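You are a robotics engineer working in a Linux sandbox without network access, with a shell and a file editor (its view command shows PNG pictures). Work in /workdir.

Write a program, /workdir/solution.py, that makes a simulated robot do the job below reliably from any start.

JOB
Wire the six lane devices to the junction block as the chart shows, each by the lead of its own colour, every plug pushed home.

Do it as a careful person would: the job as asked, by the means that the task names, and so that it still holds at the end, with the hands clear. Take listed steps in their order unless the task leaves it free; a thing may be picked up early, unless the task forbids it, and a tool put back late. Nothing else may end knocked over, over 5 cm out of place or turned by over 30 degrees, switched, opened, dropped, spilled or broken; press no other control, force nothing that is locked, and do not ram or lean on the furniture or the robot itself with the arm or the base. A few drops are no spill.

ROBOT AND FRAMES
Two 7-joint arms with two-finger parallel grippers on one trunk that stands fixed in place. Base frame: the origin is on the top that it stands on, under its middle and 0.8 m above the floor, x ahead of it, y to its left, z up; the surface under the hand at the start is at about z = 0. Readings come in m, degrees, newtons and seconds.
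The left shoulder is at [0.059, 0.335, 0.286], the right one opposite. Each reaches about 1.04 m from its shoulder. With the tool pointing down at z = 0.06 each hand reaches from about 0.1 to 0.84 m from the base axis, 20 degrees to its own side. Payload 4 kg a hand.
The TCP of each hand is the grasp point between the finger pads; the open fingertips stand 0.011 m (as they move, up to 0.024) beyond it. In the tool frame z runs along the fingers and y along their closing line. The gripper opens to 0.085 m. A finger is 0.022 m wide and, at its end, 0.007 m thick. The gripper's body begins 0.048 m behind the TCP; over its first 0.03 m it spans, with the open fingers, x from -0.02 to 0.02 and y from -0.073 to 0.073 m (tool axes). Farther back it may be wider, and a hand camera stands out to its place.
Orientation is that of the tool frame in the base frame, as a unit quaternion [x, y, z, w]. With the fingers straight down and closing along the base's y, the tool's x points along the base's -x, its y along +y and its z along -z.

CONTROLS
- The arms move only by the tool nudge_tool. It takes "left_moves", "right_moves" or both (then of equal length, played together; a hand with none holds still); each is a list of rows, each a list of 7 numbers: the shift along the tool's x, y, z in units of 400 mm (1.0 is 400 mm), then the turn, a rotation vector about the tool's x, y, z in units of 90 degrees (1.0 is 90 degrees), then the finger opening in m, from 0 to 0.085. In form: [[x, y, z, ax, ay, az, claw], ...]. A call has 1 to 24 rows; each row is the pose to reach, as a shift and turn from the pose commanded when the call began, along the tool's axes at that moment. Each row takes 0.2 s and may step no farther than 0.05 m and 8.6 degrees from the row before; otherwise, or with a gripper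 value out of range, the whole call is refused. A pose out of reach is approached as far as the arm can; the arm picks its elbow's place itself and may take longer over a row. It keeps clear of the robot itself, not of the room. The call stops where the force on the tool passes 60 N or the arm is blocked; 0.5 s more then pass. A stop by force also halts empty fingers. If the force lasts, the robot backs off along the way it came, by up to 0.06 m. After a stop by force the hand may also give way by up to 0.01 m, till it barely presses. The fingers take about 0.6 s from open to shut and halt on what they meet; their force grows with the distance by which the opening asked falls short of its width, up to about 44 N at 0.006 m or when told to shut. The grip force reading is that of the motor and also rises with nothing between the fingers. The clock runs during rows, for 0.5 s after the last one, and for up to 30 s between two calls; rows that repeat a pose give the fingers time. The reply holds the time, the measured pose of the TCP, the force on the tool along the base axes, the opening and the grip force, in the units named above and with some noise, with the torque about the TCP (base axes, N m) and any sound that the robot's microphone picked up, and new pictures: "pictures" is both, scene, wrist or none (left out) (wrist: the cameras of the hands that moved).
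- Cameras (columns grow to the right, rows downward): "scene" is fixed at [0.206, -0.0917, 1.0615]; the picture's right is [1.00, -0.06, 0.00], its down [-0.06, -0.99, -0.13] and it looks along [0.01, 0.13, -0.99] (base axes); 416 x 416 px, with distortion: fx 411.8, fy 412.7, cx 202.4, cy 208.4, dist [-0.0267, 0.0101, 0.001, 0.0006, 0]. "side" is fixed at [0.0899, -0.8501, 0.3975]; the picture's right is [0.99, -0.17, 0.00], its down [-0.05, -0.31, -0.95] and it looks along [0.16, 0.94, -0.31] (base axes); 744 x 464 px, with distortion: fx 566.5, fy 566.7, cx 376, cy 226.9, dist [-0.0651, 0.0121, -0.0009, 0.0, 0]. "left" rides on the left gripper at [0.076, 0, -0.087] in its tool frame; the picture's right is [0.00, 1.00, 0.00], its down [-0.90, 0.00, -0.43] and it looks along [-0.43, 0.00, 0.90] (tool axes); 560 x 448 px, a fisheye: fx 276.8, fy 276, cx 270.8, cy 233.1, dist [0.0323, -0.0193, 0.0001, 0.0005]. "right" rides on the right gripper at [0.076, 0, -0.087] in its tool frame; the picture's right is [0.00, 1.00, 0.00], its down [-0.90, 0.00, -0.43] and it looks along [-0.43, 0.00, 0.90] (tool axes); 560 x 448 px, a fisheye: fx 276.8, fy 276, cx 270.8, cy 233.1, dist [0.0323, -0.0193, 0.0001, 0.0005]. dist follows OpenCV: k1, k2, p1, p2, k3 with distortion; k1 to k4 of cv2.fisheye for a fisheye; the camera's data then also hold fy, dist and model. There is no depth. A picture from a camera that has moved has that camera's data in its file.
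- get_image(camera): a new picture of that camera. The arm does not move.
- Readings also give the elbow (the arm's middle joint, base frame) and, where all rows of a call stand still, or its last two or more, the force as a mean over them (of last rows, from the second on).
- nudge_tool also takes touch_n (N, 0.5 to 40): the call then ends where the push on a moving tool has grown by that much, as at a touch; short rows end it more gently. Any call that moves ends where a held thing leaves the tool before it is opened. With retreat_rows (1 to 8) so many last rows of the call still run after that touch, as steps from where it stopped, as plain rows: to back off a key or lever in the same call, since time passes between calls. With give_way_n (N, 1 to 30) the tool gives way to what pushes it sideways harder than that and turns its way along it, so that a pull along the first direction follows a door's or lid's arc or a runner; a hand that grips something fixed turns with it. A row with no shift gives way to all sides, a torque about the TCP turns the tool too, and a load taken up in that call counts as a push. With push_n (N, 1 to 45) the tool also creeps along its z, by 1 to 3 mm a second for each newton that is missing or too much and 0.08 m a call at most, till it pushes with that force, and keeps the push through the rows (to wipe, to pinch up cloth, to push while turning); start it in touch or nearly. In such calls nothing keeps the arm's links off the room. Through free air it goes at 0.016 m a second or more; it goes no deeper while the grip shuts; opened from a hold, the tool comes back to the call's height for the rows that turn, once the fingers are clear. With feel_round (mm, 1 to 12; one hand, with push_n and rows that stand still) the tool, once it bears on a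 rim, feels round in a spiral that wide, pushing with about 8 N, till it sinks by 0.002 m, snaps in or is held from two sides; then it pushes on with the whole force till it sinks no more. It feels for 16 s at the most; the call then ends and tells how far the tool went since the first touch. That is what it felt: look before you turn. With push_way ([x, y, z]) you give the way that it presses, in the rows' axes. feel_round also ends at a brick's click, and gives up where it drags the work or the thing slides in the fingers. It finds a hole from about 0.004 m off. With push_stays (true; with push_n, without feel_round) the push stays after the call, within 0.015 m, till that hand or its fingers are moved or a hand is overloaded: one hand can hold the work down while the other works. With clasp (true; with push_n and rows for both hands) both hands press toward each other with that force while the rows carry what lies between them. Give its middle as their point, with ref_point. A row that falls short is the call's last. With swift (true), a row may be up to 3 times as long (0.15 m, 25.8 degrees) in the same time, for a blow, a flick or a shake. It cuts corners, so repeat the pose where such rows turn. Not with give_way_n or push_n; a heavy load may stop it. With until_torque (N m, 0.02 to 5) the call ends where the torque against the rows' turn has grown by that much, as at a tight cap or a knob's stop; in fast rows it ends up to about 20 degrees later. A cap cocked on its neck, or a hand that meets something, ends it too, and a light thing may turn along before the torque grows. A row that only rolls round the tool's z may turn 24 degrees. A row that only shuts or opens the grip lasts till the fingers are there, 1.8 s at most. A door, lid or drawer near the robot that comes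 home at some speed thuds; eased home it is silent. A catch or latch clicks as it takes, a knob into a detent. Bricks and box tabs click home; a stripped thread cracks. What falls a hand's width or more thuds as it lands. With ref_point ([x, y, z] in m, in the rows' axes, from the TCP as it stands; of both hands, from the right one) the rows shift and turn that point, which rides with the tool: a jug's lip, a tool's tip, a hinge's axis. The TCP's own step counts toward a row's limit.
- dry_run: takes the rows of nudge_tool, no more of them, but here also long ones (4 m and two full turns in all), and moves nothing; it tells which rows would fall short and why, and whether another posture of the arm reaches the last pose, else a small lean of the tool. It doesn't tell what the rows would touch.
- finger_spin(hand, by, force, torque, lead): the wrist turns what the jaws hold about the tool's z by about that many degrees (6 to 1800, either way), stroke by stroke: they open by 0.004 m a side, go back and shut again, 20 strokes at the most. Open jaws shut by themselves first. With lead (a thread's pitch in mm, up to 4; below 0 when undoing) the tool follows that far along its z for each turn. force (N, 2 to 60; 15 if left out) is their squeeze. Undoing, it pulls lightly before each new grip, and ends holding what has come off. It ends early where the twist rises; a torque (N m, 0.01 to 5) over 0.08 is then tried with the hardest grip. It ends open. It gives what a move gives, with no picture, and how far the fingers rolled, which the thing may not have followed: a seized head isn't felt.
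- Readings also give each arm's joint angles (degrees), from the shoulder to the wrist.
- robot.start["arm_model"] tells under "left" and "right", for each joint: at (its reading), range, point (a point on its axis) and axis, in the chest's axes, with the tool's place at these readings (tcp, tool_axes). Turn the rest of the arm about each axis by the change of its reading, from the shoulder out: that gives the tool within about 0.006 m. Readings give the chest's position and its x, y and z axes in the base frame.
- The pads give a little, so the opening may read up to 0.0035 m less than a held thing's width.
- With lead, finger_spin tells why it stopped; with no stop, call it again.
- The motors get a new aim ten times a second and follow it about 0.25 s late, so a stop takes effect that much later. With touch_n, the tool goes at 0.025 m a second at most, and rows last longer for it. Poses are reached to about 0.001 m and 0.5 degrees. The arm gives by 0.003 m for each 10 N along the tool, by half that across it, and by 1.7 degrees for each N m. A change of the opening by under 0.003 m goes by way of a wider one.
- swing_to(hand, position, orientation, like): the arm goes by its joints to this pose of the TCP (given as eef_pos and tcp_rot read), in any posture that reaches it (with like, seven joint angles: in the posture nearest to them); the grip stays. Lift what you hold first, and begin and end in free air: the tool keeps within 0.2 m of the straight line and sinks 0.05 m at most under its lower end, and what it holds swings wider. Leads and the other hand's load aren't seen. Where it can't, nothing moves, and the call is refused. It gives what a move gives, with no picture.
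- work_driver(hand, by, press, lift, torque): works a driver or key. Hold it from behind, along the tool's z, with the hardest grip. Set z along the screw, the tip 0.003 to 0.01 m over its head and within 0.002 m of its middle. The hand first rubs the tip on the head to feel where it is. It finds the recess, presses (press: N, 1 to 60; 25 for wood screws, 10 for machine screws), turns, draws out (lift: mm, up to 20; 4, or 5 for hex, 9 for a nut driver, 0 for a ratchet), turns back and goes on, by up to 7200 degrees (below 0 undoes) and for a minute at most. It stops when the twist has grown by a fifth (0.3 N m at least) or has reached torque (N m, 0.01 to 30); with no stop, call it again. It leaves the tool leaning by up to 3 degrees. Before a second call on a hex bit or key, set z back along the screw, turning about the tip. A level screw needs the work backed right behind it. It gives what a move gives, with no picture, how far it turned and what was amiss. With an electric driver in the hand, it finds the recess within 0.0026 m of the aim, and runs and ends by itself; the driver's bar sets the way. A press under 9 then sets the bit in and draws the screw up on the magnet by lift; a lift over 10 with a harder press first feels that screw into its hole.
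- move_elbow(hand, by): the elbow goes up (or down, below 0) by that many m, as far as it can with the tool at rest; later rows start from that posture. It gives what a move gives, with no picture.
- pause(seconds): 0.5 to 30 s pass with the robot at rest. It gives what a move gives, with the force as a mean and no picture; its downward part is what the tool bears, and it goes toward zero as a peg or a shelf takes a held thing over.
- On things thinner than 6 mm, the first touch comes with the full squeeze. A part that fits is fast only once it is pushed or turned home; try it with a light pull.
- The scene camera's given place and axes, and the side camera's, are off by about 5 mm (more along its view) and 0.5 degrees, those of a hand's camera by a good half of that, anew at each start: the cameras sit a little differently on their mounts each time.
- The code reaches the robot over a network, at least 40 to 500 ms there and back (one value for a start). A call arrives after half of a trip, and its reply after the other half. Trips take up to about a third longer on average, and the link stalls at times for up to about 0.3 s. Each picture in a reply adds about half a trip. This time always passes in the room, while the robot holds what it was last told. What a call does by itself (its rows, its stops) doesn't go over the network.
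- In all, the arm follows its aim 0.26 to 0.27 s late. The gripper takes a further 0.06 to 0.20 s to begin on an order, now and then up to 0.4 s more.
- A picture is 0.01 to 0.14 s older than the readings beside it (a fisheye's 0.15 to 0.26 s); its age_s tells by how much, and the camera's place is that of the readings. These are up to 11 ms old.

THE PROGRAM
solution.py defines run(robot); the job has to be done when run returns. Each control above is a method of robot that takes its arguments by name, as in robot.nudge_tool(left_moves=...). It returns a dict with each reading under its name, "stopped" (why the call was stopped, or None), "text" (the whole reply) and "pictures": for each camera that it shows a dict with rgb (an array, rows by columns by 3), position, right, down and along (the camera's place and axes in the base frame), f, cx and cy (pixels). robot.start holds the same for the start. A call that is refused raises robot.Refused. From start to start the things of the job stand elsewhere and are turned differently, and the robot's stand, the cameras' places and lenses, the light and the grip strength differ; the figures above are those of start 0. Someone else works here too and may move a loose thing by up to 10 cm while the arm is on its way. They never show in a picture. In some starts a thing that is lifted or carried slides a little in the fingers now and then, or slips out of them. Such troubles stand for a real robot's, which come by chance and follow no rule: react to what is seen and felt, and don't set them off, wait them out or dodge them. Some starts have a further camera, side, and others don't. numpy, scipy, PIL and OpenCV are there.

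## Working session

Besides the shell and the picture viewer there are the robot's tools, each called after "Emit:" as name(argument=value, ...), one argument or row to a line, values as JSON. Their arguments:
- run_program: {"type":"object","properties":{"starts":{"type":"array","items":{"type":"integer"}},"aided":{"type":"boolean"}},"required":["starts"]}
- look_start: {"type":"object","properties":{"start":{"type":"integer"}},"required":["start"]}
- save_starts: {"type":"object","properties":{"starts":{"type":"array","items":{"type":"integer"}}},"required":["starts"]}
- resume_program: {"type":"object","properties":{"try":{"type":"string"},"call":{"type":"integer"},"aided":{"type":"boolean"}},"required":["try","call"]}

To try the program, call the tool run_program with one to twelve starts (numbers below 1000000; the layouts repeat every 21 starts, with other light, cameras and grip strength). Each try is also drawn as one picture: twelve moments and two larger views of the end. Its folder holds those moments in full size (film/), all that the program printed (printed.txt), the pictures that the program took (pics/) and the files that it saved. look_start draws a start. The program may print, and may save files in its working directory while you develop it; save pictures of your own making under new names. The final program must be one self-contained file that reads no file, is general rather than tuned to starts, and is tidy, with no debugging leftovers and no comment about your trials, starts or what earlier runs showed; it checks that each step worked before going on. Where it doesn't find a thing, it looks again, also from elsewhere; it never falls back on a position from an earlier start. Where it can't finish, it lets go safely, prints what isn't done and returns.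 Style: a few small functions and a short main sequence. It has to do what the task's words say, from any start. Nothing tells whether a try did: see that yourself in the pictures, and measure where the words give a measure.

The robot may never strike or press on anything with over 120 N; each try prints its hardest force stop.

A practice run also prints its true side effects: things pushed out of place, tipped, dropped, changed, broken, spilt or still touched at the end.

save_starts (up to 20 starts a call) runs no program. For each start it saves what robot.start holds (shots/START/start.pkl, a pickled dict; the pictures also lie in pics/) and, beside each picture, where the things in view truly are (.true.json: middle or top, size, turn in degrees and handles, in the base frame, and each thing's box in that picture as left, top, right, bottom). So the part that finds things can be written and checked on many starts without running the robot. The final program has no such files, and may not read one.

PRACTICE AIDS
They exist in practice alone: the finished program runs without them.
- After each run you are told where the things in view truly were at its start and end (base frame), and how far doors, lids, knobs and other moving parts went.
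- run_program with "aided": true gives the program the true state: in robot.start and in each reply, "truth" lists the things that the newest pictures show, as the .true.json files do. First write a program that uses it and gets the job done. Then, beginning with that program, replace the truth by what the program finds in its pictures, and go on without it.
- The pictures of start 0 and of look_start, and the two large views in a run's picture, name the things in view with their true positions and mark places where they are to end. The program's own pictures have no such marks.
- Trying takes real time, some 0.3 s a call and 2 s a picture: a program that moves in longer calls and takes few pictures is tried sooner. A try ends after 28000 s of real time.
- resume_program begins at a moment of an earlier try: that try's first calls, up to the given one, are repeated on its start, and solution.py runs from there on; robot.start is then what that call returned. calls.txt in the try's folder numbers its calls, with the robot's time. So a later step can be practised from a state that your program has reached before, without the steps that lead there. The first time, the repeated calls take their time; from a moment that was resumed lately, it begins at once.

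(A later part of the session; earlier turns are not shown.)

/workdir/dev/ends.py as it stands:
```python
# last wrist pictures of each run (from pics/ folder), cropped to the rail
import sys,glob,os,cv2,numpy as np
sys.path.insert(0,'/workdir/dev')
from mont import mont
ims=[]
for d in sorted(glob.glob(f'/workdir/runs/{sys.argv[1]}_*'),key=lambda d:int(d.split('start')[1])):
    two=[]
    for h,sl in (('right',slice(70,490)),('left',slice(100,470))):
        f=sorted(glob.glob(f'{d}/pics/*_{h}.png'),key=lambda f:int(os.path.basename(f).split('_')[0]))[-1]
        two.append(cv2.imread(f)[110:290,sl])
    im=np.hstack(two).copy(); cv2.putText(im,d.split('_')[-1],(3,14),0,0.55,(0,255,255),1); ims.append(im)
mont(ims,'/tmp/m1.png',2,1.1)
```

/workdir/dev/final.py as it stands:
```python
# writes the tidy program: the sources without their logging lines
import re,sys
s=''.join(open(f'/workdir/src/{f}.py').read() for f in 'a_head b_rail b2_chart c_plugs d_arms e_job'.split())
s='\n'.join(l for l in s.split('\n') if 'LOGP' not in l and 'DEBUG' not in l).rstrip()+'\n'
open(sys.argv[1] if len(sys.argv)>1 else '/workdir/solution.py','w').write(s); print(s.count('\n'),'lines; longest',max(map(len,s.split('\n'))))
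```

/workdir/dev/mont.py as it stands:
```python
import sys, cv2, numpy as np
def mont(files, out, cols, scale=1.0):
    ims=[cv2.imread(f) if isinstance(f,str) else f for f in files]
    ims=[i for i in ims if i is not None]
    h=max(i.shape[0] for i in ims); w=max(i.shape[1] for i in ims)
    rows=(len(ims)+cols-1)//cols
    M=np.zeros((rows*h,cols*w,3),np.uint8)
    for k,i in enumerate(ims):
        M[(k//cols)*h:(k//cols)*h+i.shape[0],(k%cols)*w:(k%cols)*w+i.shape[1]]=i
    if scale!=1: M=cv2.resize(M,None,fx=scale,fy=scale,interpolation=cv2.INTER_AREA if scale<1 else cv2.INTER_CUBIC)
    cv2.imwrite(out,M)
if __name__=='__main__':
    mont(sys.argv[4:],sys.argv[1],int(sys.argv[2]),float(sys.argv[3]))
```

View /tmp/m1.png

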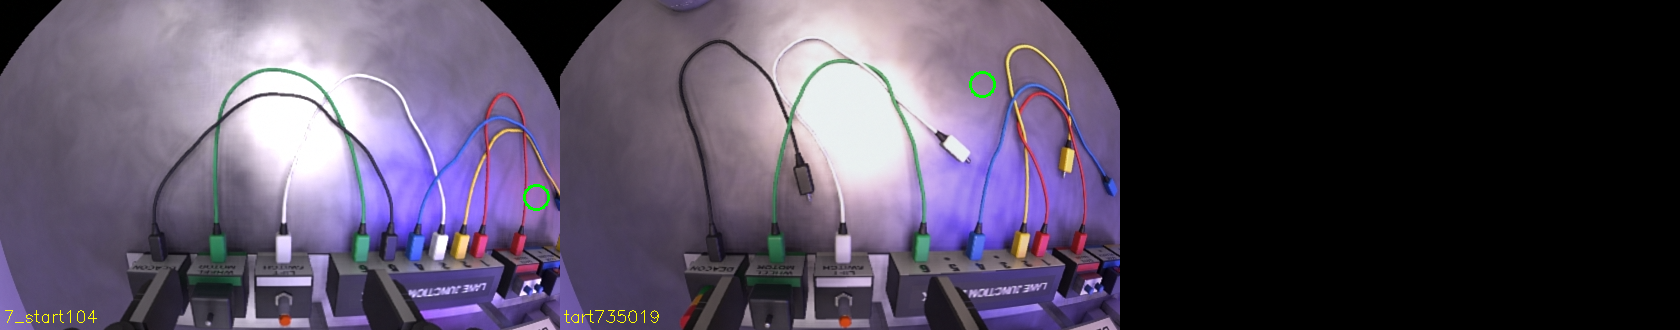

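Emit:
run_program(
  starts=[145,146,126,128,129,131,134,139,143,127,137,142],
)

```text
start 145: the program ran to its end; ended at 699 s after 301 calls; force stops 0; side effects: none; picture: runs/020_start145/film.png
truly, at the start (base frame, m): yellow lead middle [0.152, 0.072, 0.004]; yellow plug middle [0.271, 0.139, 0.008], turned -74.0 degrees; yellow plug middle [0.27, 0.063, 0.008], turned -71.0 degrees; blue lead middle [0.195, 0.193, 0.003]; blue plug middle [0.296, 0.271, 0.008], turned -70.0 degrees; blue plug middle [0.324, 0.196, 0.008], turned -69.0 degrees; red lead middle [0.223, 0.044, 0.003]; red plug middle [0.328, 0.11, 0.008], turned -79.0 degrees; red plug middle [0.356, 0.033, 0.008], turned -79.0 degrees; white lead middle [0.111, -0.075, 0.003]; white plug middle [0.238, -0.063, 0.008], turned -103.0 degrees; white plug middle [0.221, -0.141, 0.008], turned -103.0 degrees; green lead middle [0.229, -0.082, 0.003]; green plug middle [0.337, -0.013, 0.008], turned -75.0 degrees; green plug middle [0.358, -0.091, 0.008], turned -75.0 degrees; black lead middle [0.187, -0.237, 0.003]
truly, at the end (base frame, m): yellow lead middle [0.279, 0.191, 0.013]; yellow plug middle [0.382, 0.32, 0.029], turned -90.0 degrees; yellow plug middle [0.383, 0.062, 0.03], turned -91.0 degrees; blue lead middle [0.279, 0.122, 0.015]; blue plug middle [0.383, 0.25, 0.03], turned -90.0 degrees; blue plug middle [0.383, -0.007, 0.03], turned -91.0 degrees; red lead middle [0.275, 0.173, 0.013]; red plug middle [0.383, 0.18, 0.03], turned -90.0 degrees; red plug middle [0.382, 0.096, 0.03], turned -91.0 degrees; white lead middle [0.271, -0.082, 0.013]; white plug middle [0.383, 0.027, 0.03], turned -90.0 degrees; white plug middle [0.383, -0.16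, 0.03], turned -90.0 degrees; green lead middle [0.269, -0.13, 0.017]; green plug middle [0.383, -0.075, 0.03], turned -90.0 degrees; green plug middle [0.383, -0.23, 0.03], turned -90.0 degrees; black lead middle [0.279, -0.171, 0.016]
END 12 13
All six leads are wired as the chart shows.
real time 1084 cpu 148

start 146: the program ran to its end; ended at 712 s after 307 calls; force stops 0; side effects: none; picture: runs/020_start146/film.png
truly, at the start (base frame, m): yellow lead middle [0.279, 0.129, 0.003]; yellow plug middle [0.407, 0.146, 0.008], turned -100.0 degrees; yellow plug middle [0.392, 0.067, 0.008], turned -100.0 degrees; blue lead middle [0.281, 0.289, 0.003]; blue plug middle [0.407, 0.318, 0.008], turned -95.0 degrees; blue plug middle [0.4, 0.238, 0.008], turned -95.0 degrees; red lead middle [0.233, -0.052, 0.003]; red plug middle [0.34, 0.02, 0.008], turned -74.0 degrees; red plug middle [0.362, -0.057, 0.008], turned -74.0 degrees; white lead middle [0.173, -0.228, 0.003]; white plug middle [0.289, -0.175, 0.008], turned -82.0 degrees; white plug middle [0.299, -0.255, 0.008], turned -84.0 degrees; green lead middle [0.258, -0.148, 0.004]; green plug middle [0.377, -0.096, 0.008], turned -89.0 degrees; green plug middle [0.379, -0.176, 0.008], turned -89.0 degrees; black lead middle [0.202, -0.337, 0.003]
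truly, at the end (base frame, m): yellow lead middle [0.329, 0.081, 0.013]; yellow plug middle [0.432, 0.218, 0.03], turned -86.0 degrees; yellow plug middle [0.433, -0.039, 0.03], turned -90.0 degrees; blue lead middle [0.328, 0.021, 0.018]; blue plug middle [0.433, 0.15, 0.03], turned -90.0 degrees; blue plug middle [0.433, -0.107, 0.03], turned -90.0 degrees; red lead middle [0.312, 0.037, 0.013]; red plug middle [0.433, 0.08, 0.03], turned -90.0 degrees; red plug middle [0.433, -0.005, 0.03], turned -90.0 degrees; white lead middle [0.318, -0.168, 0.012]; white plug middle [0.433, -0.073, 0.03], turned -90.0 degrees; white plug middle [0.432, -0.26, 0.03], turned -90.0 degrees; green lead middle [0.316, -0.26, 0.012]; green plug middle [0.433, -0.175, 0.03], turned -90.0 degrees; green plug middle [0.433, -0.33, 0.03], turned -90.0 degrees; black lead middle [0.328, -0.269, 0.016]
END 12 13
All six leads are wired as the chart shows.
real time 1108 cpu 148

start 126: the program ran to its end; ended at 691 s after 302 calls; force stops 0; side effects: none; picture: runs/020_start126/film.png
truly, at the start (base frame, m): yellow lead middle [0.143, 0.175, 0.003]; yellow plug middle [0.271, 0.19, 0.008], turned -101.0 degrees; yellow plug middle [0.255, 0.111, 0.008], turned -101.0 degrees; blue lead middle [0.227, 0.327, 0.003]; blue plug middle [0.355, 0.316, 0.008], turned -113.0 degrees; blue plug middle [0.323, 0.242, 0.008], turned -113.0 degrees; red lead middle [0.223, 0.1, 0.004]; red plug middle [0.35, 0.078, 0.008], turned -118.0 degrees; red plug middle [0.312, 0.008, 0.008], turned -118.0 degrees; white lead middle [0.143, -0.22, 0.004]; white plug middle [0.275, -0.192, 0.008], turned -97.0 degrees; white plug middle [0.251, -0.285, 0.008], turned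 -96.0 degrees; green lead middle [0.166, -0.119, 0.003]; green plug middle [0.275, -0.052, 0.008], turned -76.0 degrees; green plug middle [0.295, -0.13, 0.008], turned -75.0 degrees; black lead middle [0.224, -0.294, 0.003]
truly, at the end (base frame, m): yellow lead middle [0.279, 0.139, 0.014]; yellow plug middle [0.383, 0.27, 0.03], turned -90.0 degrees; yellow plug middle [0.383, 0.011, 0.03], turned -90.0 degrees; blue lead middle [0.278, 0.071, 0.017]; blue plug middle [0.383, 0.199, 0.03], turned -89.0 degrees; blue plug middle [0.383, -0.057, 0.03], turned -91.0 degrees; red lead middle [0.262, 0.089, 0.012]; red plug middle [0.383, 0.13, 0.03], turned -90.0 degrees; red plug middle [0.383, 0.045, 0.03], turned -91.0 degrees; white lead middle [0.297, -0.147, 0.02]; white plug middle [0.382, -0.022, 0.028], turned -94.0 degrees; white plug middle [0.383, -0.21, 0.03], turned -89.0 degrees; green lead middle [0.27, -0.188, 0.012]; green plug middle [0.383, -0.125, 0.03], turned -90.0 degrees; green plug middle [0.383, -0.28, 0.03], turned -90.0 degrees; black lead middle [0.29, -0.201, 0.014]
END 12 13
All six leads are wired as the chart shows.
real time 1146 cpu 178

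start 128: the program ran to its end; ended at 766 s after 338 calls; force stops 0; side effects: none; picture: runs/020_start128/film.png
truly, at the start (base frame, m): yellow lead middle [0.146, 0.186, 0.005]; yellow plug middle [0.276, 0.183, 0.008], turned -108.0 degrees; yellow plug middle [0.247, 0.109, 0.008], turned -110.0 degrees; blue lead middle [0.156, 0.238, 0.003]; blue plug middle [0.263, 0.307, 0.008], turned -77.0 degrees; blue plug middle [0.286, 0.23, 0.008], turned -74.0 degrees; red lead middle [0.15, -0.019, 0.003]; red plug middle [0.278, -0.021, 0.008], turned -109.0 degrees; red plug middle [0.252, -0.096, 0.008], turned -109.0 degrees; white lead middle [0.109, -0.187, 0.003]; white plug middle [0.236, -0.168, 0.008], turned -99.0 degrees; white plug middle [0.223, -0.246, 0.008], turned -99.0 degrees; green lead middle [0.224, -0.134, 0.006]; green plug middle [0.335, -0.081, 0.008], turned -79.0 degrees; green plug middle [0.35, -0.16, 0.008], turned -79.0 degrees; black lead middle [0.217, -0.349, 0.003]
truly, at the end (base frame, m): yellow lead middle [0.278, 0.14, 0.016]; yellow plug middle [0.383, 0.27, 0.03], turned -90.0 degrees; yellow plug middle [0.382, 0.012, 0.03], turned -92.0 degrees; blue lead middle [0.278, 0.072, 0.018]; blue plug middle [0.383, 0.2, 0.03], turned -90.0 degrees; blue plug middle [0.383, -0.057, 0.03], turned -90.0 degrees; red lead middle [0.263, 0.099, 0.011]; red plug middle [0.383, 0.13, 0.029], turned -90.0 degrees; red plug middle [0.383, 0.045, 0.029], turned -90.0 degrees; white lead middle [0.268, -0.119, 0.011]; white plug middle [0.382, -0.024, 0.03], turned -87.0 degrees; white plug middle [0.382, -0.21, 0.029], turned -90.0 degrees; green lead middle [0.333, -0.132, 0.023]; green plug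 middle [0.382, -0.125, 0.03], turned -91.0 degrees; green plug middle [0.382, -0.279, 0.03], turned -93.0 degrees; black lead middle [0.279, -0.221, 0.014]
END 12 15
All six leads are wired as the chart shows.
real time 1142 cpu 156

start 129: the program ran to its end; ended at 644 s after 288 calls; force stops 0; side effects: none; picture: runs/020_start129/film.png
truly, at the start (base frame, m): yellow lead middle [0.166, 0.122, 0.003]; yellow plug middle [0.281, 0.179, 0.008], turned -82.0 degrees; yellow plug middle [0.292, 0.099, 0.008], turned -82.0 degrees; blue lead middle [0.207, 0.362, 0.003]; blue plug middle [0.335, 0.35, 0.008], turned -113.0 degrees; blue plug middle [0.303, 0.277, 0.008], turned -113.0 degrees; red lead middle [0.198, 0.009, 0.003]; red plug middle [0.315, 0.062, 0.008], turned -84.0 degrees; red plug middle [0.324, -0.018, 0.008], turned -84.0 degrees; white lead middle [0.22, -0.259, 0.004]; white plug middle [0.332, -0.184, 0.008], turned -75.0 degrees; white plug middle [0.342, -0.266, 0.009], turned -70.0 degrees; green lead middle [0.199, -0.093, 0.003]; green plug middle [0.324, -0.061, 0.008], turned -94.0 degrees; green plug middle [0.318, -0.141, 0.008], turned -94.0 degrees; black lead middle [0.221, -0.286, 0.005]
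truly, at the end (base frame, m): yellow lead middle [0.279, 0.14, 0.015]; yellow plug middle [0.383, 0.27, 0.03], turned -90.0 degrees; yellow plug middle [0.383, 0.011, 0.03], turned -91.0 degrees; blue lead middle [0.278, 0.066, 0.018]; blue plug middle [0.383, 0.199, 0.03], turned -88.0 degrees; blue plug middle [0.383, -0.057, 0.03], turned -91.0 degrees; red lead middle [0.262, 0.089, 0.013]; red plug middle [0.383, 0.13, 0.03], turned -90.0 degrees; red plug middle [0.383, 0.045, 0.03], turned -90.0 degrees; white lead middle [0.272, -0.138, 0.016]; white plug middle [0.383, -0.023, 0.03], turned -89.0 degrees; white plug middle [0.383, -0.21, 0.03], turned -90.0 degrees; green lead middle [0.269, -0.182, 0.015]; green plug middle [0.383, -0.125, 0.03], turned -90.0 degrees; green plug middle [0.383, -0.28, 0.03], turned -91.0 degrees; black lead middle [0.279, -0.219, 0.018]
END 12 13
All six leads are wired as the chart shows.
real time 1006 cpu 143

start 131: the program ran to its end; ended at 686 s after 306 calls; force stops 0; side effects: none; picture: runs/020_start131/film.png
truly, at the start (base frame, m): yellow lead middle [0.171, 0.057, 0.003]; yellow plug middle [0.299, 0.043, 0.008], turned -114.0 degrees; yellow plug middle [0.266, -0.03, 0.008], turned -114.0 degrees; blue lead middle [0.196, 0.189, 0.003]; blue plug middle [0.304, 0.258, 0.008], turned -75.0 degrees; blue plug middle [0.324, 0.181, 0.008], turned -75.0 degrees; red lead middle [0.278, 0.007, 0.007]; red plug middle [0.391, 0.058, 0.008], turned -81.0 degrees; red plug middle [0.403, -0.021, 0.008], turned -81.0 degrees; white lead middle [0.122, -0.188, 0.003]; white plug middle [0.245, -0.151, 0.008], turned -91.0 degrees; white plug middle [0.244, -0.231, 0.008], turned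 -91.0 degrees; green lead middle [0.272, -0.146, 0.003]; green plug middle [0.399, -0.099, 0.008], turned -99.0 degrees; green plug middle [0.387, -0.178, 0.008], turned -99.0 degrees; black lead middle [0.278, -0.302, 0.003]
truly, at the end (base frame, m): yellow lead middle [0.33, 0.081, 0.017]; yellow plug middle [0.433, 0.219, 0.03], turned -89.0 degrees; yellow plug middle [0.433, -0.039, 0.03], turned -91.0 degrees; blue lead middle [0.332, 0.034, 0.018]; blue plug middle [0.433, 0.15, 0.03], turned -90.0 degrees; blue plug middle [0.433, -0.107, 0.03], turned -90.0 degrees; red lead middle [0.316, 0.052, 0.012]; red plug middle [0.433, 0.08, 0.03], turned -90.0 degrees; red plug middle [0.433, -0.005, 0.03], turned -90.0 degrees; white lead middle [0.318, -0.165, 0.013]; white plug middle [0.433, -0.073, 0.03], turned -90.0 degrees; white plug middle [0.433, -0.26, 0.03], turned -90.0 degrees; green lead middle [0.317, -0.265, 0.015]; green plug middle [0.433, -0.175, 0.03], turned -89.0 degrees; green plug middle [0.433, -0.33, 0.03], turned -91.0 degrees; black lead middle [0.329, -0.273, 0.019]
END 12 13
All six leads are wired as the chart shows.
real time 1203 cpu 190

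start 134: the program ran to its end; ended at 656 s after 292 calls; force stops 0; side effects: none; picture: runs/020_start134/film.png
truly, at the start (base frame, m): yellow lead middle [0.176, 0.02, 0.003]; yellow plug middle [0.302, 0.05, 0.008], turned -95.0 degrees; yellow plug middle [0.294, -0.029, 0.008], turned -95.0 degrees; blue lead middle [0.106, 0.107, 0.003]; blue plug middle [0.204, 0.187, 0.008], turned -66.0 degrees; blue plug middle [0.235, 0.113, 0.008], turned -72.0 degrees; red lead middle [0.206, -0.026, 0.004]; red plug middle [0.328, 0.012, 0.008], turned -90.0 degrees; red plug middle [0.328, -0.068, 0.008], turned -90.0 degrees; white lead middle [0.099, -0.141, 0.003]; white plug middle [0.227, -0.155, 0.008], turned -114.0 degrees; white plug middle [0.194, -0.228, 0.008], turned -114.0 degrees; green lead middle [0.208, -0.247, 0.003]; green plug middle [0.311, -0.171, 0.008], turned -72.0 degrees; green plug middle [0.337, -0.247, 0.008], turned -72.0 degrees; black lead middle [0.229, -0.473, 0.003]
truly, at the end (base frame, m): yellow lead middle [0.282, 0.078, 0.017]; yellow plug middle [0.382, 0.22, 0.031], turned -90.0 degrees; yellow plug middle [0.383, -0.039, 0.03], turned -90.0 degrees; blue lead middle [0.279, 0.032, 0.018]; blue plug middle [0.383, 0.15, 0.03], turned -90.0 degrees; blue plug middle [0.383, -0.107, 0.03], turned -90.0 degrees; red lead middle [0.262, 0.041, 0.012]; red plug middle [0.383, 0.08, 0.03], turned -90.0 degrees; red plug middle [0.383, -0.005, 0.03], turned -90.0 degrees; white lead middle [0.268, -0.166, 0.013]; white plug middle [0.383, -0.073, 0.03], turned -90.0 degrees; white plug middle [0.382, -0.26, 0.03], turned -90.0 degrees; green lead middle [0.265, -0.254, 0.012]; green plug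 middle [0.382, -0.175, 0.03], turned -89.0 degrees; green plug middle [0.383, -0.33, 0.03], turned -90.0 degrees; black lead middle [0.278, -0.27, 0.017]
END 12 13
All six leads are wired as the chart shows.
real time 1050 cpu 150

start 139: the program ran to its end; ended at 658 s after 290 calls; force stops 0; side effects: none; picture: runs/020_start139/film.png
truly, at the start (base frame, m): yellow lead middle [0.253, 0.075, 0.003]; yellow plug middle [0.37, 0.128, 0.008], turned -84.0 degrees; yellow plug middle [0.379, 0.049, 0.008], turned -84.0 degrees; blue lead middle [0.205, 0.288, 0.003]; blue plug middle [0.328, 0.253, 0.008], turned -124.0 degrees; blue plug middle [0.284, 0.186, 0.008], turned -124.0 degrees; red lead middle [0.207, -0.044, 0.003]; red plug middle [0.323, 0.012, 0.008], turned -83.0 degrees; red plug middle [0.334, -0.068, 0.008], turned -83.0 degrees; white lead middle [0.152, -0.179, 0.004]; white plug middle [0.281, -0.161, 0.008], turned -99.0 degrees; white plug middle [0.264, -0.24, 0.008], turned -100.0 degrees; green lead middle [0.269, -0.161, 0.003]; green plug middle [0.39, -0.119, 0.008], turned -89.0 degrees; green plug middle [0.392, -0.199, 0.008], turned -89.0 degrees; black lead middle [0.22, -0.412, 0.003]
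truly, at the end (base frame, m): yellow lead middle [0.333, 0.081, 0.015]; yellow plug middle [0.433, 0.22, 0.03], turned -90.0 degrees; yellow plug middle [0.433, -0.039, 0.03], turned -89.0 degrees; blue lead middle [0.329, 0.028, 0.015]; blue plug middle [0.433, 0.15, 0.03], turned -90.0 degrees; blue plug middle [0.432, -0.107, 0.029], turned -91.0 degrees; red lead middle [0.312, 0.035, 0.014]; red plug middle [0.433, 0.08, 0.03], turned -90.0 degrees; red plug middle [0.433, -0.005, 0.03], turned -90.0 degrees; white lead middle [0.321, -0.183, 0.013]; white plug middle [0.432, -0.073, 0.03], turned -91.0 degrees; white plug middle [0.433, -0.26, 0.03], turned -90.0 degrees; green lead middle [0.321, -0.225, 0.015]; green plug middle [0.433, -0.175, 0.03], turned -90.0 degrees; green plug middle [0.433, -0.33, 0.03], turned -90.0 degrees; black lead middle [0.329, -0.269, 0.017]
END 12 13
All six leads are wired as the chart shows.
real time 1055 cpu 149

start 143: the program ran to its end; ended at 801 s after 328 calls; force stops 0; side effects: none; picture: runs/020_start143/film.png
truly, at the start (base frame, m): yellow lead middle [0.239, 0.089, 0.003]; yellow plug middle [0.355, 0.144, 0.008], turned -83.0 degrees; yellow plug middle [0.365, 0.064, 0.008], turned -83.0 degrees; blue lead middle [0.22, 0.21, 0.003]; blue plug middle [0.32, 0.291, 0.008], turned -69.0 degrees; blue plug middle [0.349, 0.216, 0.008], turned -69.0 degrees; red lead middle [0.276, -0.035, 0.003]; red plug middle [0.397, 0.01, 0.008], turned -87.0 degrees; red plug middle [0.399, -0.07, 0.008], turned -87.0 degrees; white lead middle [0.268, -0.257, 0.003]; white plug middle [0.393, -0.231, 0.008], turned -96.0 degrees; white plug middle [0.385, -0.311, 0.008], turned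 -96.0 degrees; green lead middle [0.21, -0.098, 0.004]; green plug middle [0.332, -0.053, 0.008], turned -88.0 degrees; green plug middle [0.333, -0.133, 0.008], turned -89.0 degrees; black lead middle [0.208, -0.301, 0.004]
truly, at the end (base frame, m): yellow lead middle [0.329, 0.083, 0.015]; yellow plug middle [0.433, 0.219, 0.03], turned -88.0 degrees; yellow plug middle [0.433, -0.039, 0.03], turned -90.0 degrees; blue lead middle [0.362, 0.018, 0.024]; blue plug middle [0.433, 0.15, 0.03], turned -89.0 degrees; blue plug middle [0.433, -0.107, 0.03], turned -90.0 degrees; red lead middle [0.312, 0.033, 0.013]; red plug middle [0.433, 0.08, 0.03], turned -90.0 degrees; red plug middle [0.433, -0.005, 0.03], turned -89.0 degrees; white lead middle [0.328, -0.192, 0.013]; white plug middle [0.433, -0.073, 0.03], turned -89.0 degrees; white plug middle [0.432, -0.26, 0.03], turned -90.0 degrees; green lead middle [0.317, -0.241, 0.017]; green plug middle [0.432, -0.175, 0.03], turned -90.0 degrees; green plug middle [0.432, -0.33, 0.03], turned -90.0 degrees; black lead middle [0.331, -0.259, 0.015]
END 12 13
All six leads are wired as the chart shows.
real time 1212 cpu 174

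start 127: the program ran to its end; ended at 761 s after 291 calls; force stops 0; side effects: none; picture: runs/020_start127/film.png
truly, at the start (base frame, m): yellow lead middle [0.23, 0.188, 0.003]; yellow plug middle [0.348, 0.238, 0.008], turned -85.0 degrees; yellow plug middle [0.355, 0.158, 0.008], turned -85.0 degrees; blue lead middle [0.28, 0.338, 0.003]; blue plug middle [0.405, 0.366, 0.008], turned -96.0 degrees; blue plug middle [0.397, 0.286, 0.008], turned -96.0 degrees; red lead middle [0.209, 0.077, 0.003]; red plug middle [0.335, 0.102, 0.008], turned -97.0 degrees; red plug middle [0.325, 0.023, 0.008], turned -97.0 degrees; white lead middle [0.2, -0.216, 0.003]; white plug middle [0.307, -0.145, 0.008], turned -74.0 degrees; white plug middle [0.328, -0.222, 0.008], turned -74.0 degrees; green lead middle [0.286, -0.082, 0.003]; green plug middle [0.408, -0.04, 0.008], turned -89.0 degrees; green plug middle [0.409, -0.12, 0.008], turned -89.0 degrees; black lead middle [0.243, -0.407, 0.003]
truly, at the end (base frame, m): yellow lead middle [0.329, 0.189, 0.014]; yellow plug middle [0.433, 0.32, 0.029], turned -90.0 degrees; yellow plug middle [0.433, 0.061, 0.03], turned -90.0 degrees; blue lead middle [0.328, 0.118, 0.016]; blue plug middle [0.433, 0.25, 0.029], turned -90.0 degrees; blue plug middle [0.433, -0.007, 0.029], turned -90.0 degrees; red lead middle [0.312, 0.143, 0.012]; red plug middle [0.433, 0.18, 0.029], turned -90.0 degrees; red plug middle [0.433, 0.095, 0.029], turned -90.0 degrees; white lead middle [0.321, -0.086, 0.014]; white plug middle [0.433, 0.027, 0.03], turned -89.0 degrees; white plug middle [0.433, -0.16, 0.03], turned -90.0 degrees; green lead middle [0.32, -0.128, 0.014]; green plug middle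 [0.433, -0.075, 0.03], turned -90.0 degrees; green plug middle [0.433, -0.23, 0.03], turned -90.0 degrees; black lead middle [0.329, -0.17, 0.017]
END 12 12
All six leads are wired as the chart shows.
real time 1095 cpu 131

start 137: the program ran to its end; ended at 657 s after 271 calls; force stops 0; side effects: none; picture: runs/020_start137/film.png
truly, at the start (base frame, m): yellow lead middle [0.31, 0.158, 0.003]; yellow plug middle [0.443, 0.182, 0.008], turned -112.0 degrees; yellow plug middle [0.413, 0.108, 0.008], turned -112.0 degrees; blue lead middle [0.229, 0.224, 0.003]; blue plug middle [0.336, 0.296, 0.008], turned -74.0 degrees; blue plug middle [0.358, 0.219, 0.008], turned -74.0 degrees; red lead middle [0.26, 0.021, 0.003]; red plug middle [0.382, 0.064, 0.008], turned -88.0 degrees; red plug middle [0.383, -0.015, 0.008], turned -88.0 degrees; white lead middle [0.287, -0.218, 0.003]; white plug middle [0.41, -0.183, 0.008], turned -92.0 degrees; white plug middle [0.407, -0.263, 0.008], turned -92.0 degrees; green lead middle [0.332, -0.075, 0.003]; green plug middle [0.457, -0.036, 0.008], turned -91.0 degrees; green plug middle [0.452, -0.115, 0.008], turned -90.0 degrees; black lead middle [0.306, -0.349, 0.003]
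truly, at the end (base frame, m): yellow lead middle [0.385, 0.127, 0.015]; yellow plug middle [0.483, 0.27, 0.03], turned -90.0 degrees; yellow plug middle [0.482, 0.012, 0.03], turned -92.0 degrees; blue lead middle [0.379, 0.076, 0.014]; blue plug middle [0.483, 0.2, 0.03], turned -90.0 degrees; blue plug middle [0.483, -0.057, 0.03], turned -90.0 degrees; red lead middle [0.362, 0.084, 0.014]; red plug middle [0.483, 0.13, 0.03], turned -90.0 degrees; red plug middle [0.483, 0.045, 0.03], turned -90.0 degrees; white lead middle [0.368, -0.118, 0.013]; white plug middle [0.483, -0.023, 0.029], turned -90.0 degrees; white plug middle [0.482, -0.21, 0.03], turned -90.0 degrees; green lead middle [0.365, -0.201, 0.012]; green plug middle [0.482, -0.125, 0.029], turned -90.0 degrees; green plug middle [0.483, -0.28, 0.03], turned -90.0 degrees; black lead middle [0.378, -0.22, 0.017]
END 12 12
All six leads are wired as the chart shows.
real time 1036 cpu 134

start 142: the program ran to its end; ended at 636 s after 292 calls; force stops 0; side effects: none; picture: runs/020_start142/film.png
truly, at the start (base frame, m): yellow lead middle [0.229, 0.061, 0.004]; yellow plug middle [0.346, 0.119, 0.008], turned -85.0 degrees; yellow plug middle [0.353, 0.038, 0.008], turned -81.0 degrees; blue lead middle [0.228, 0.316, 0.003]; blue plug middle [0.356, 0.323, 0.008], turned -105.0 degrees; blue plug middle [0.335, 0.246, 0.008], turned -105.0 degrees; red lead middle [0.313, 0.006, 0.004]; red plug middle [0.423, 0.057, 0.008], turned -88.0 degrees; red plug middle [0.445, -0.021, 0.008], turned -89.0 degrees; white lead middle [0.32, -0.259, 0.003]; white plug middle [0.428, -0.195, 0.008], turned -79.0 degrees; white plug middle [0.451, -0.272, 0.008], turned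 -78.0 degrees; green lead middle [0.325, -0.016, 0.003]; green plug middle [0.453, 0.015, 0.008], turned -94.0 degrees; green plug middle [0.44, -0.064, 0.008], turned -94.0 degrees; black lead middle [0.314, -0.317, 0.005]
truly, at the end (base frame, m): yellow lead middle [0.387, 0.128, 0.015]; yellow plug middle [0.483, 0.269, 0.03], turned -89.0 degrees; yellow plug middle [0.483, 0.011, 0.03], turned -90.0 degrees; blue lead middle [0.379, 0.076, 0.015]; blue plug middle [0.483, 0.2, 0.03], turned -90.0 degrees; blue plug middle [0.483, -0.057, 0.03], turned -90.0 degrees; red lead middle [0.407, 0.018, 0.015]; red plug middle [0.483, 0.13, 0.03], turned -90.0 degrees; red plug middle [0.483, 0.044, 0.03], turned -89.0 degrees; white lead middle [0.368, -0.116, 0.011]; white plug middle [0.483, -0.023, 0.03], turned -89.0 degrees; white plug middle [0.482, -0.21, 0.029], turned -90.0 degrees; green lead middle [0.414, -0.155, 0.019]; green plug middle [0.482, -0.126, 0.03], turned -88.0 degrees; green plug middle [0.483, -0.28, 0.03], turned -92.0 degrees; black lead middle [0.379, -0.221, 0.014]
END 12 13
All six leads are wired as the chart shows.
real time 1096 cpu 160
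```

```bash
cd /workdir && python3 dev/ends.py 020; sh dev/tr.sh $(ls runs | grep ^020) | grep -E '^==|MISS|STOP|FELT|HEARD|push' | cut -c1-330
```

```text
== 020_start126
52 >>> white 9 | 54 grip Grip(hand='right', lean=-12, flip=0) | 57 entry [0. 0.] 0.024 Grip(hand='right', lean=-12, flip=0) | 62 lay down [ 0.3208 -0.416   0.0322] 0.0 | 67 MISS
206 >>> green 8 | 210 hover [] [ 0.0018  0.0002 -0.2856] [0.7] | 211 entry [-0.024  0.   ] 0.024  | 229 STOP (right hand): touch
== 020_start127
251 >>> yellow 0 | 256 entry [0.043 0.021] 0.0  | 283 push [-0.0197  0.2395  0.0502] [ 0.1 -0.7  0.9] None | 289 FELT 1 True | 291 END 12 12 | 
== 020_start128
10 >>> white 9 | 12 grip Grip(hand='right', lean=-24, flip=0) | 15 entry [0. 0.] 0.024 Grip(hand='right', lean=-24, flip=0) | 19 lay down [ 0.3182 -0.2315  0.0324] 0.0 | 24 MISS
226 >>> blue 6 | 228 grip Grip(hand='left', lean=-12, flip=0) | 231 entry [0. 0.] 0.024 Grip(hand='left', lean=-12, flip=0) | 236 lay down [0.3144 0.0886 0.0322] 0.0 | 239 STOP (left hand): touch | 241 MISS
265 >>> blue 1 | 267 grip Grip(hand='left', lean=-12, flip=0) | 270 entry [0. 0.] 0.024 Grip(hand='left', lean=-12, flip=0) | 274 lay down [0.3226 0.2005 0.0322] 0.0 | 277 STOP (left hand): touch | 279 MISS
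302 >>> blue 6 | 330 push [-0.0188 -0.0854  0.0507] [1.4 1.3 0.4] None | 336 FELT 8 True | 338 END 12 15 | 
== 020_start129
159 >>> black 11 | 161 grip Grip(hand='right', lean=-12, flip=0) | 164 entry [0. 0.] 0.024 Grip(hand='right', lean=-12, flip=0) | 168 lay down [ 0.323  -0.4078  0.0322] 0.0 | 173 MISS
== 020_start131
10 >>> white 9 | 15 entry [0.012 0.   ] 0.024  | 21 lay down [ 0.3202 -0.2186  0.031 ] 0.0 | 24 STOP (left hand): touch | 26 MISS
139 >>> red 2 | 144 entry [-0.036  0.   ] 0.024  | 147 STOP (left hand): touch | 148 pick [-0.013   0.0082  0.0019] 0.0161 [-0.6 -0.4  0.8]
== 020_start134
209 >>> blue 1 | 211 grip Grip(hand='left', lean=-24, flip=0) | 214 entry [0. 0.] 0.024 Grip(hand='left', lean=-24, flip=0) | 219 lay down [0.2777 0.1736 0.0324] 0.0 | 224 MISS
== 020_start137
== 020_start139
75 >>> white 9 | 84 lay down [ 0.3273 -0.2659  0.031 ] 0.0 | 89 MISS
== 020_start142
97 >>> yellow 4 | 105 down [0.0031 0.0005 0.0026] [-0.3  0.2  0.2] | 107 MISS
== 020_start143
232 >>> green 8 | 236 hover [] [0.0007 0.0013 2.3142] [0.7] | 237 entry [-0.092 -0.038] 0.024 behind 0.106  | 241 pick [-0.0013 -0.0004  0.0012] 0.003 [-0.1  0.9  4. ] | 241 lay down [ 0.126  -0.0821  0.031 ] 0.10600000000000001 | 244 STOP (right hand): touch | 249 MISS
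250 >>> green 8 | 255 entry [-0.016  0.   ] 0.024  | 265 push [-0.0257 -0.0847  0.0533] [-1.7  0.4  0.2] None | 267 pull False 4.9 [-6.9 -1.3  1.7] [ 0.  -0.3  0. ] None | 271 push [-0.0147 -0.0847  0.0492] [ 1.3  1.2 -3.3] None
278 >>> blue 6 | 283 entry [0.043 0.007] 0.0  | 309 push [-0.0184 -0.2401  0.0516] [-0.8 -0.4  0.4] None | 315 FELT 10 True | 320 push [-0.0197 -0.0508  0.0523] [-0.8 -0.2  0.5] None | 326 FELT 7 True | 328 END 12 13 | 
== 020_start145
192 >>> blue 1 | 194 grip Grip(hand='left', lean=-12, flip=0) | 197 entry [0. 0.] 0.024 Grip(hand='left', lean=-12, flip=0) | 202 lay down [ 0.2028 -0.0057  0.0322] 0.0 | 207 MISS
== 020_start146
248 >>> blue 1 | 253 entry [0.043 0.021] 0.0  | 264 push [-0.0106  0.2393  0.0528] [-14.1   0.    2.9] None | 272 push [-0.0107  0.2397  0.0528] [-2.2 -0.5  0.4] None | 277 lay down [0.3675 0.1347 0.031 ] 0.0 | 282 MISS
```

View /tmp/m1.png

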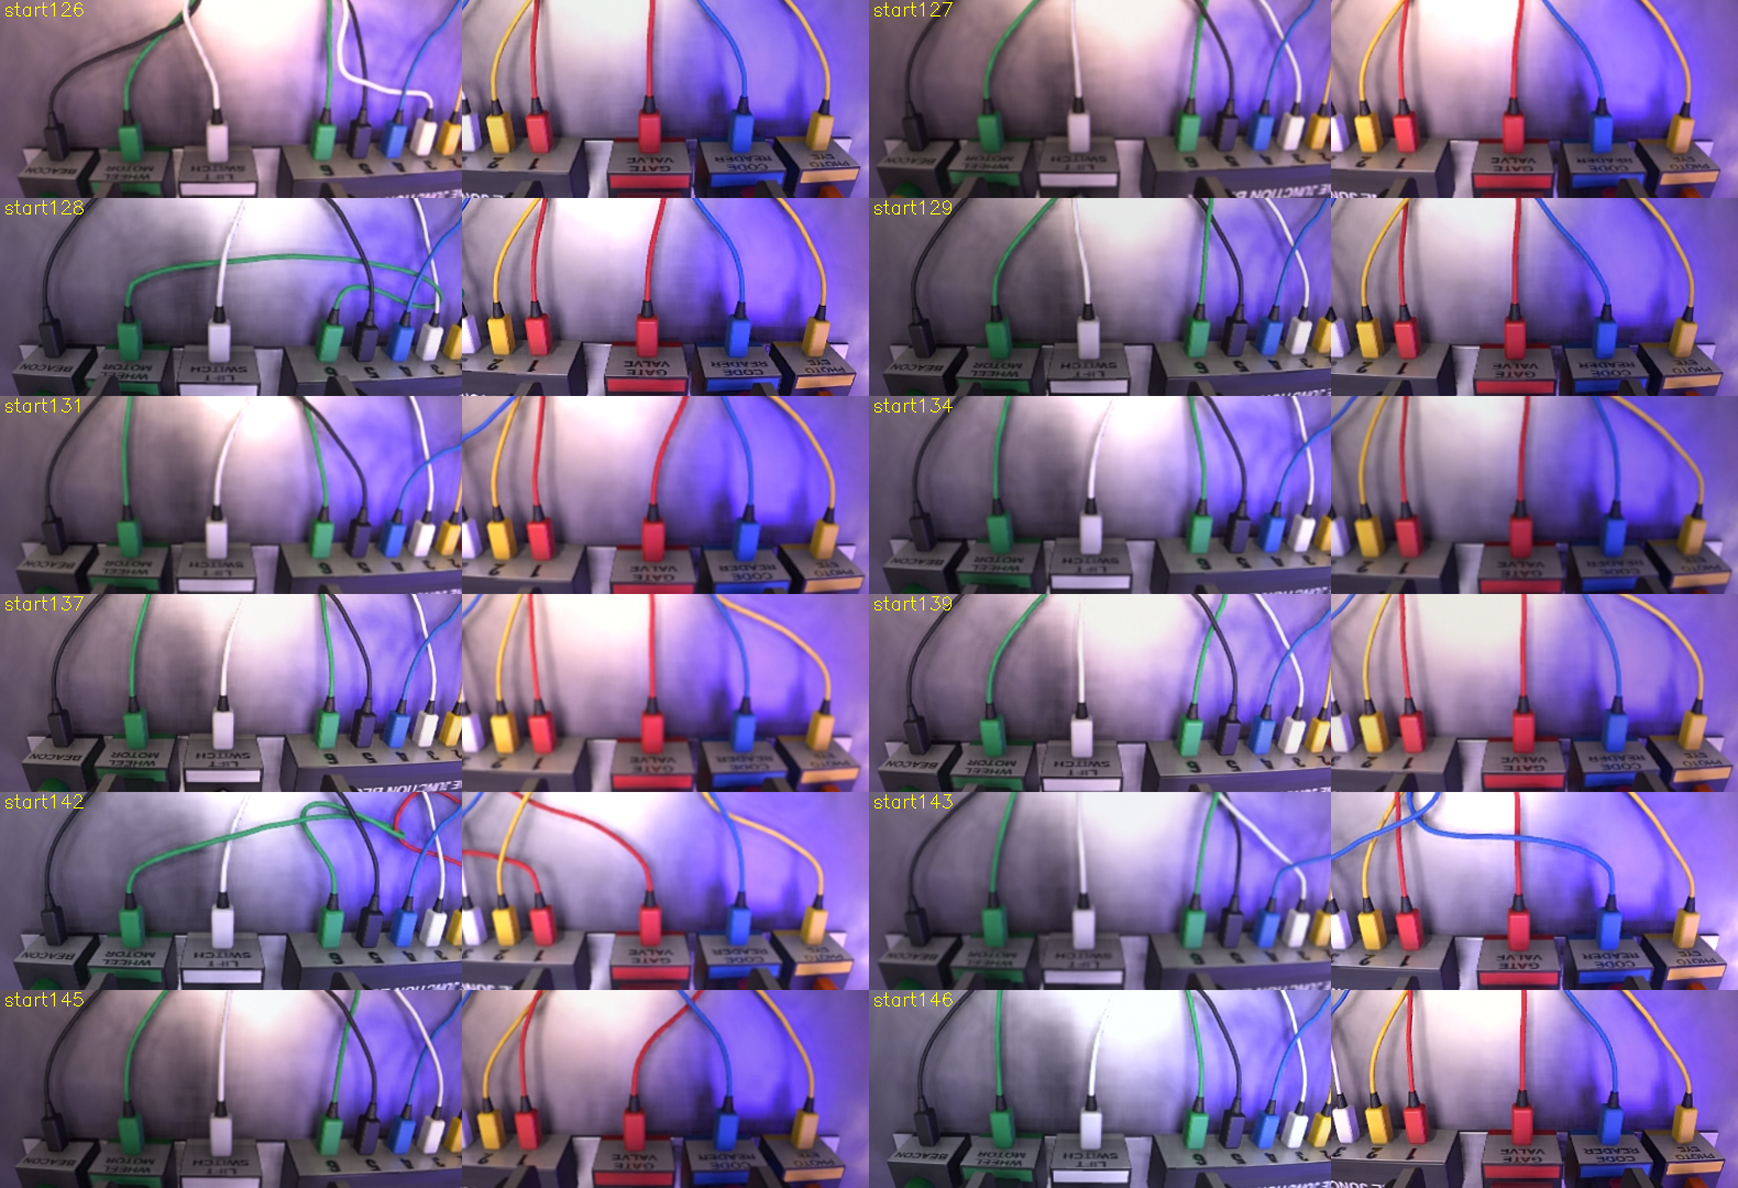

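```bash
cd /workdir && cp -r src src_v8 && python3 dev/final.py && python3 -c "import solution" && (grep -nE 'LOGP|DEBUG|open\(|pickle|truth' solution.py; python3 -m pyflakes solution.py 2>&1 | head; grep -n '#' solution.py | cut -c1-170; cp solution.py dev/final_v8.py; md5sum solution.py; tail -18 solution.py)
```

```text
986 lines; longest 130
python3.13: No module named pyflakes
21:UPPER_ARM, FOREARM, WRIST = 0.421, 0.314, 0.31   # the last from the wrist's middle to the TCP
22:POSTURE = [-25, 25, -65, 125, 35, 50, 120]       # joint angles with room to move all over the bench
23:OPEN, GAP, SHUT = 0.085, 0.024, 0.0              # GAP clears a plug and fits between two plugs in the block
25:STIFFNESS = 1600                                 # N/m, of the arm across the tool
28:# The rail's frame: x into the socket faces, y to the left, origin on the bench under the block's middle.
34:CHART_ROW = np.array([0.108, 0, 0.274])          # the middle of the chart's first row
36:LAMP = np.array([[-0.41, 0.52, 0.7], [-0.31, 1.5, 0.8]])   # corners of the gantry's lamp, near the left elbow
44:Entry = namedtuple("Entry", "path opening along behind")   # behind: how far from the plug its cord is taken, or 0
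79:# ---------------------------------------------------------------- cameras
111:# ---------------------------------------------------------------- rail and chart
231:# ---------------------------------------------------------------- plugs
232:# A plug's pose is (x, y, z, yaw, pitch) of its body's middle; its own x runs from the boot to the pin.
381:# ---------------------------------------------------------------- arms
469:# ---------------------------------------------------------------- looking round
582:# ---------------------------------------------------------------- choosing
730:    for mate in seated_poses(job, colour):   # a taut cord would pull the lead's other plug out
748:# ---------------------------------------------------------------- picking and plugging
897:    if not behind and entry.along < 0.016:   # draw the pin out from under the cords that were brushed forward
6469239df90d1d90d6628529d3429c67  solution.py
        if arms.opening[hand] == SHUT:
            arms.shift(hand, (0.023 - arms.aim[hand][0][2]) * UP, touch_n=4)
            let_go(arms, hand)
        arms.shift(hand, max(0.2 - arms.aim[hand][0][2], 0) * UP)


def run(robot):
    arms = Arms(robot)
    job = SimpleNamespace(arms=arms, wiring={}, seated=set(), tries=Counter(), misses=Counter(), vain_searches=0)
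    try:
        job.rail, job.mounts, views = calibrate(arms, *locate_rail(arms))
        job.wiring = learn_wiring(arms, job.rail, job.mounts, views)
        wire_all(job)
    except (Trouble, robot.Refused) as trouble:
        print(f"Giving up: {trouble}.")
    clear_hands(arms)
    unfinished = [colour for colour in COLOURS if colour not in job.wiring or free_sockets(job, colour)]
    print(f"Not done: the {', '.join(unfinished)} lead(s)." if unfinished else "All six leads are wired as the chart shows.")
```

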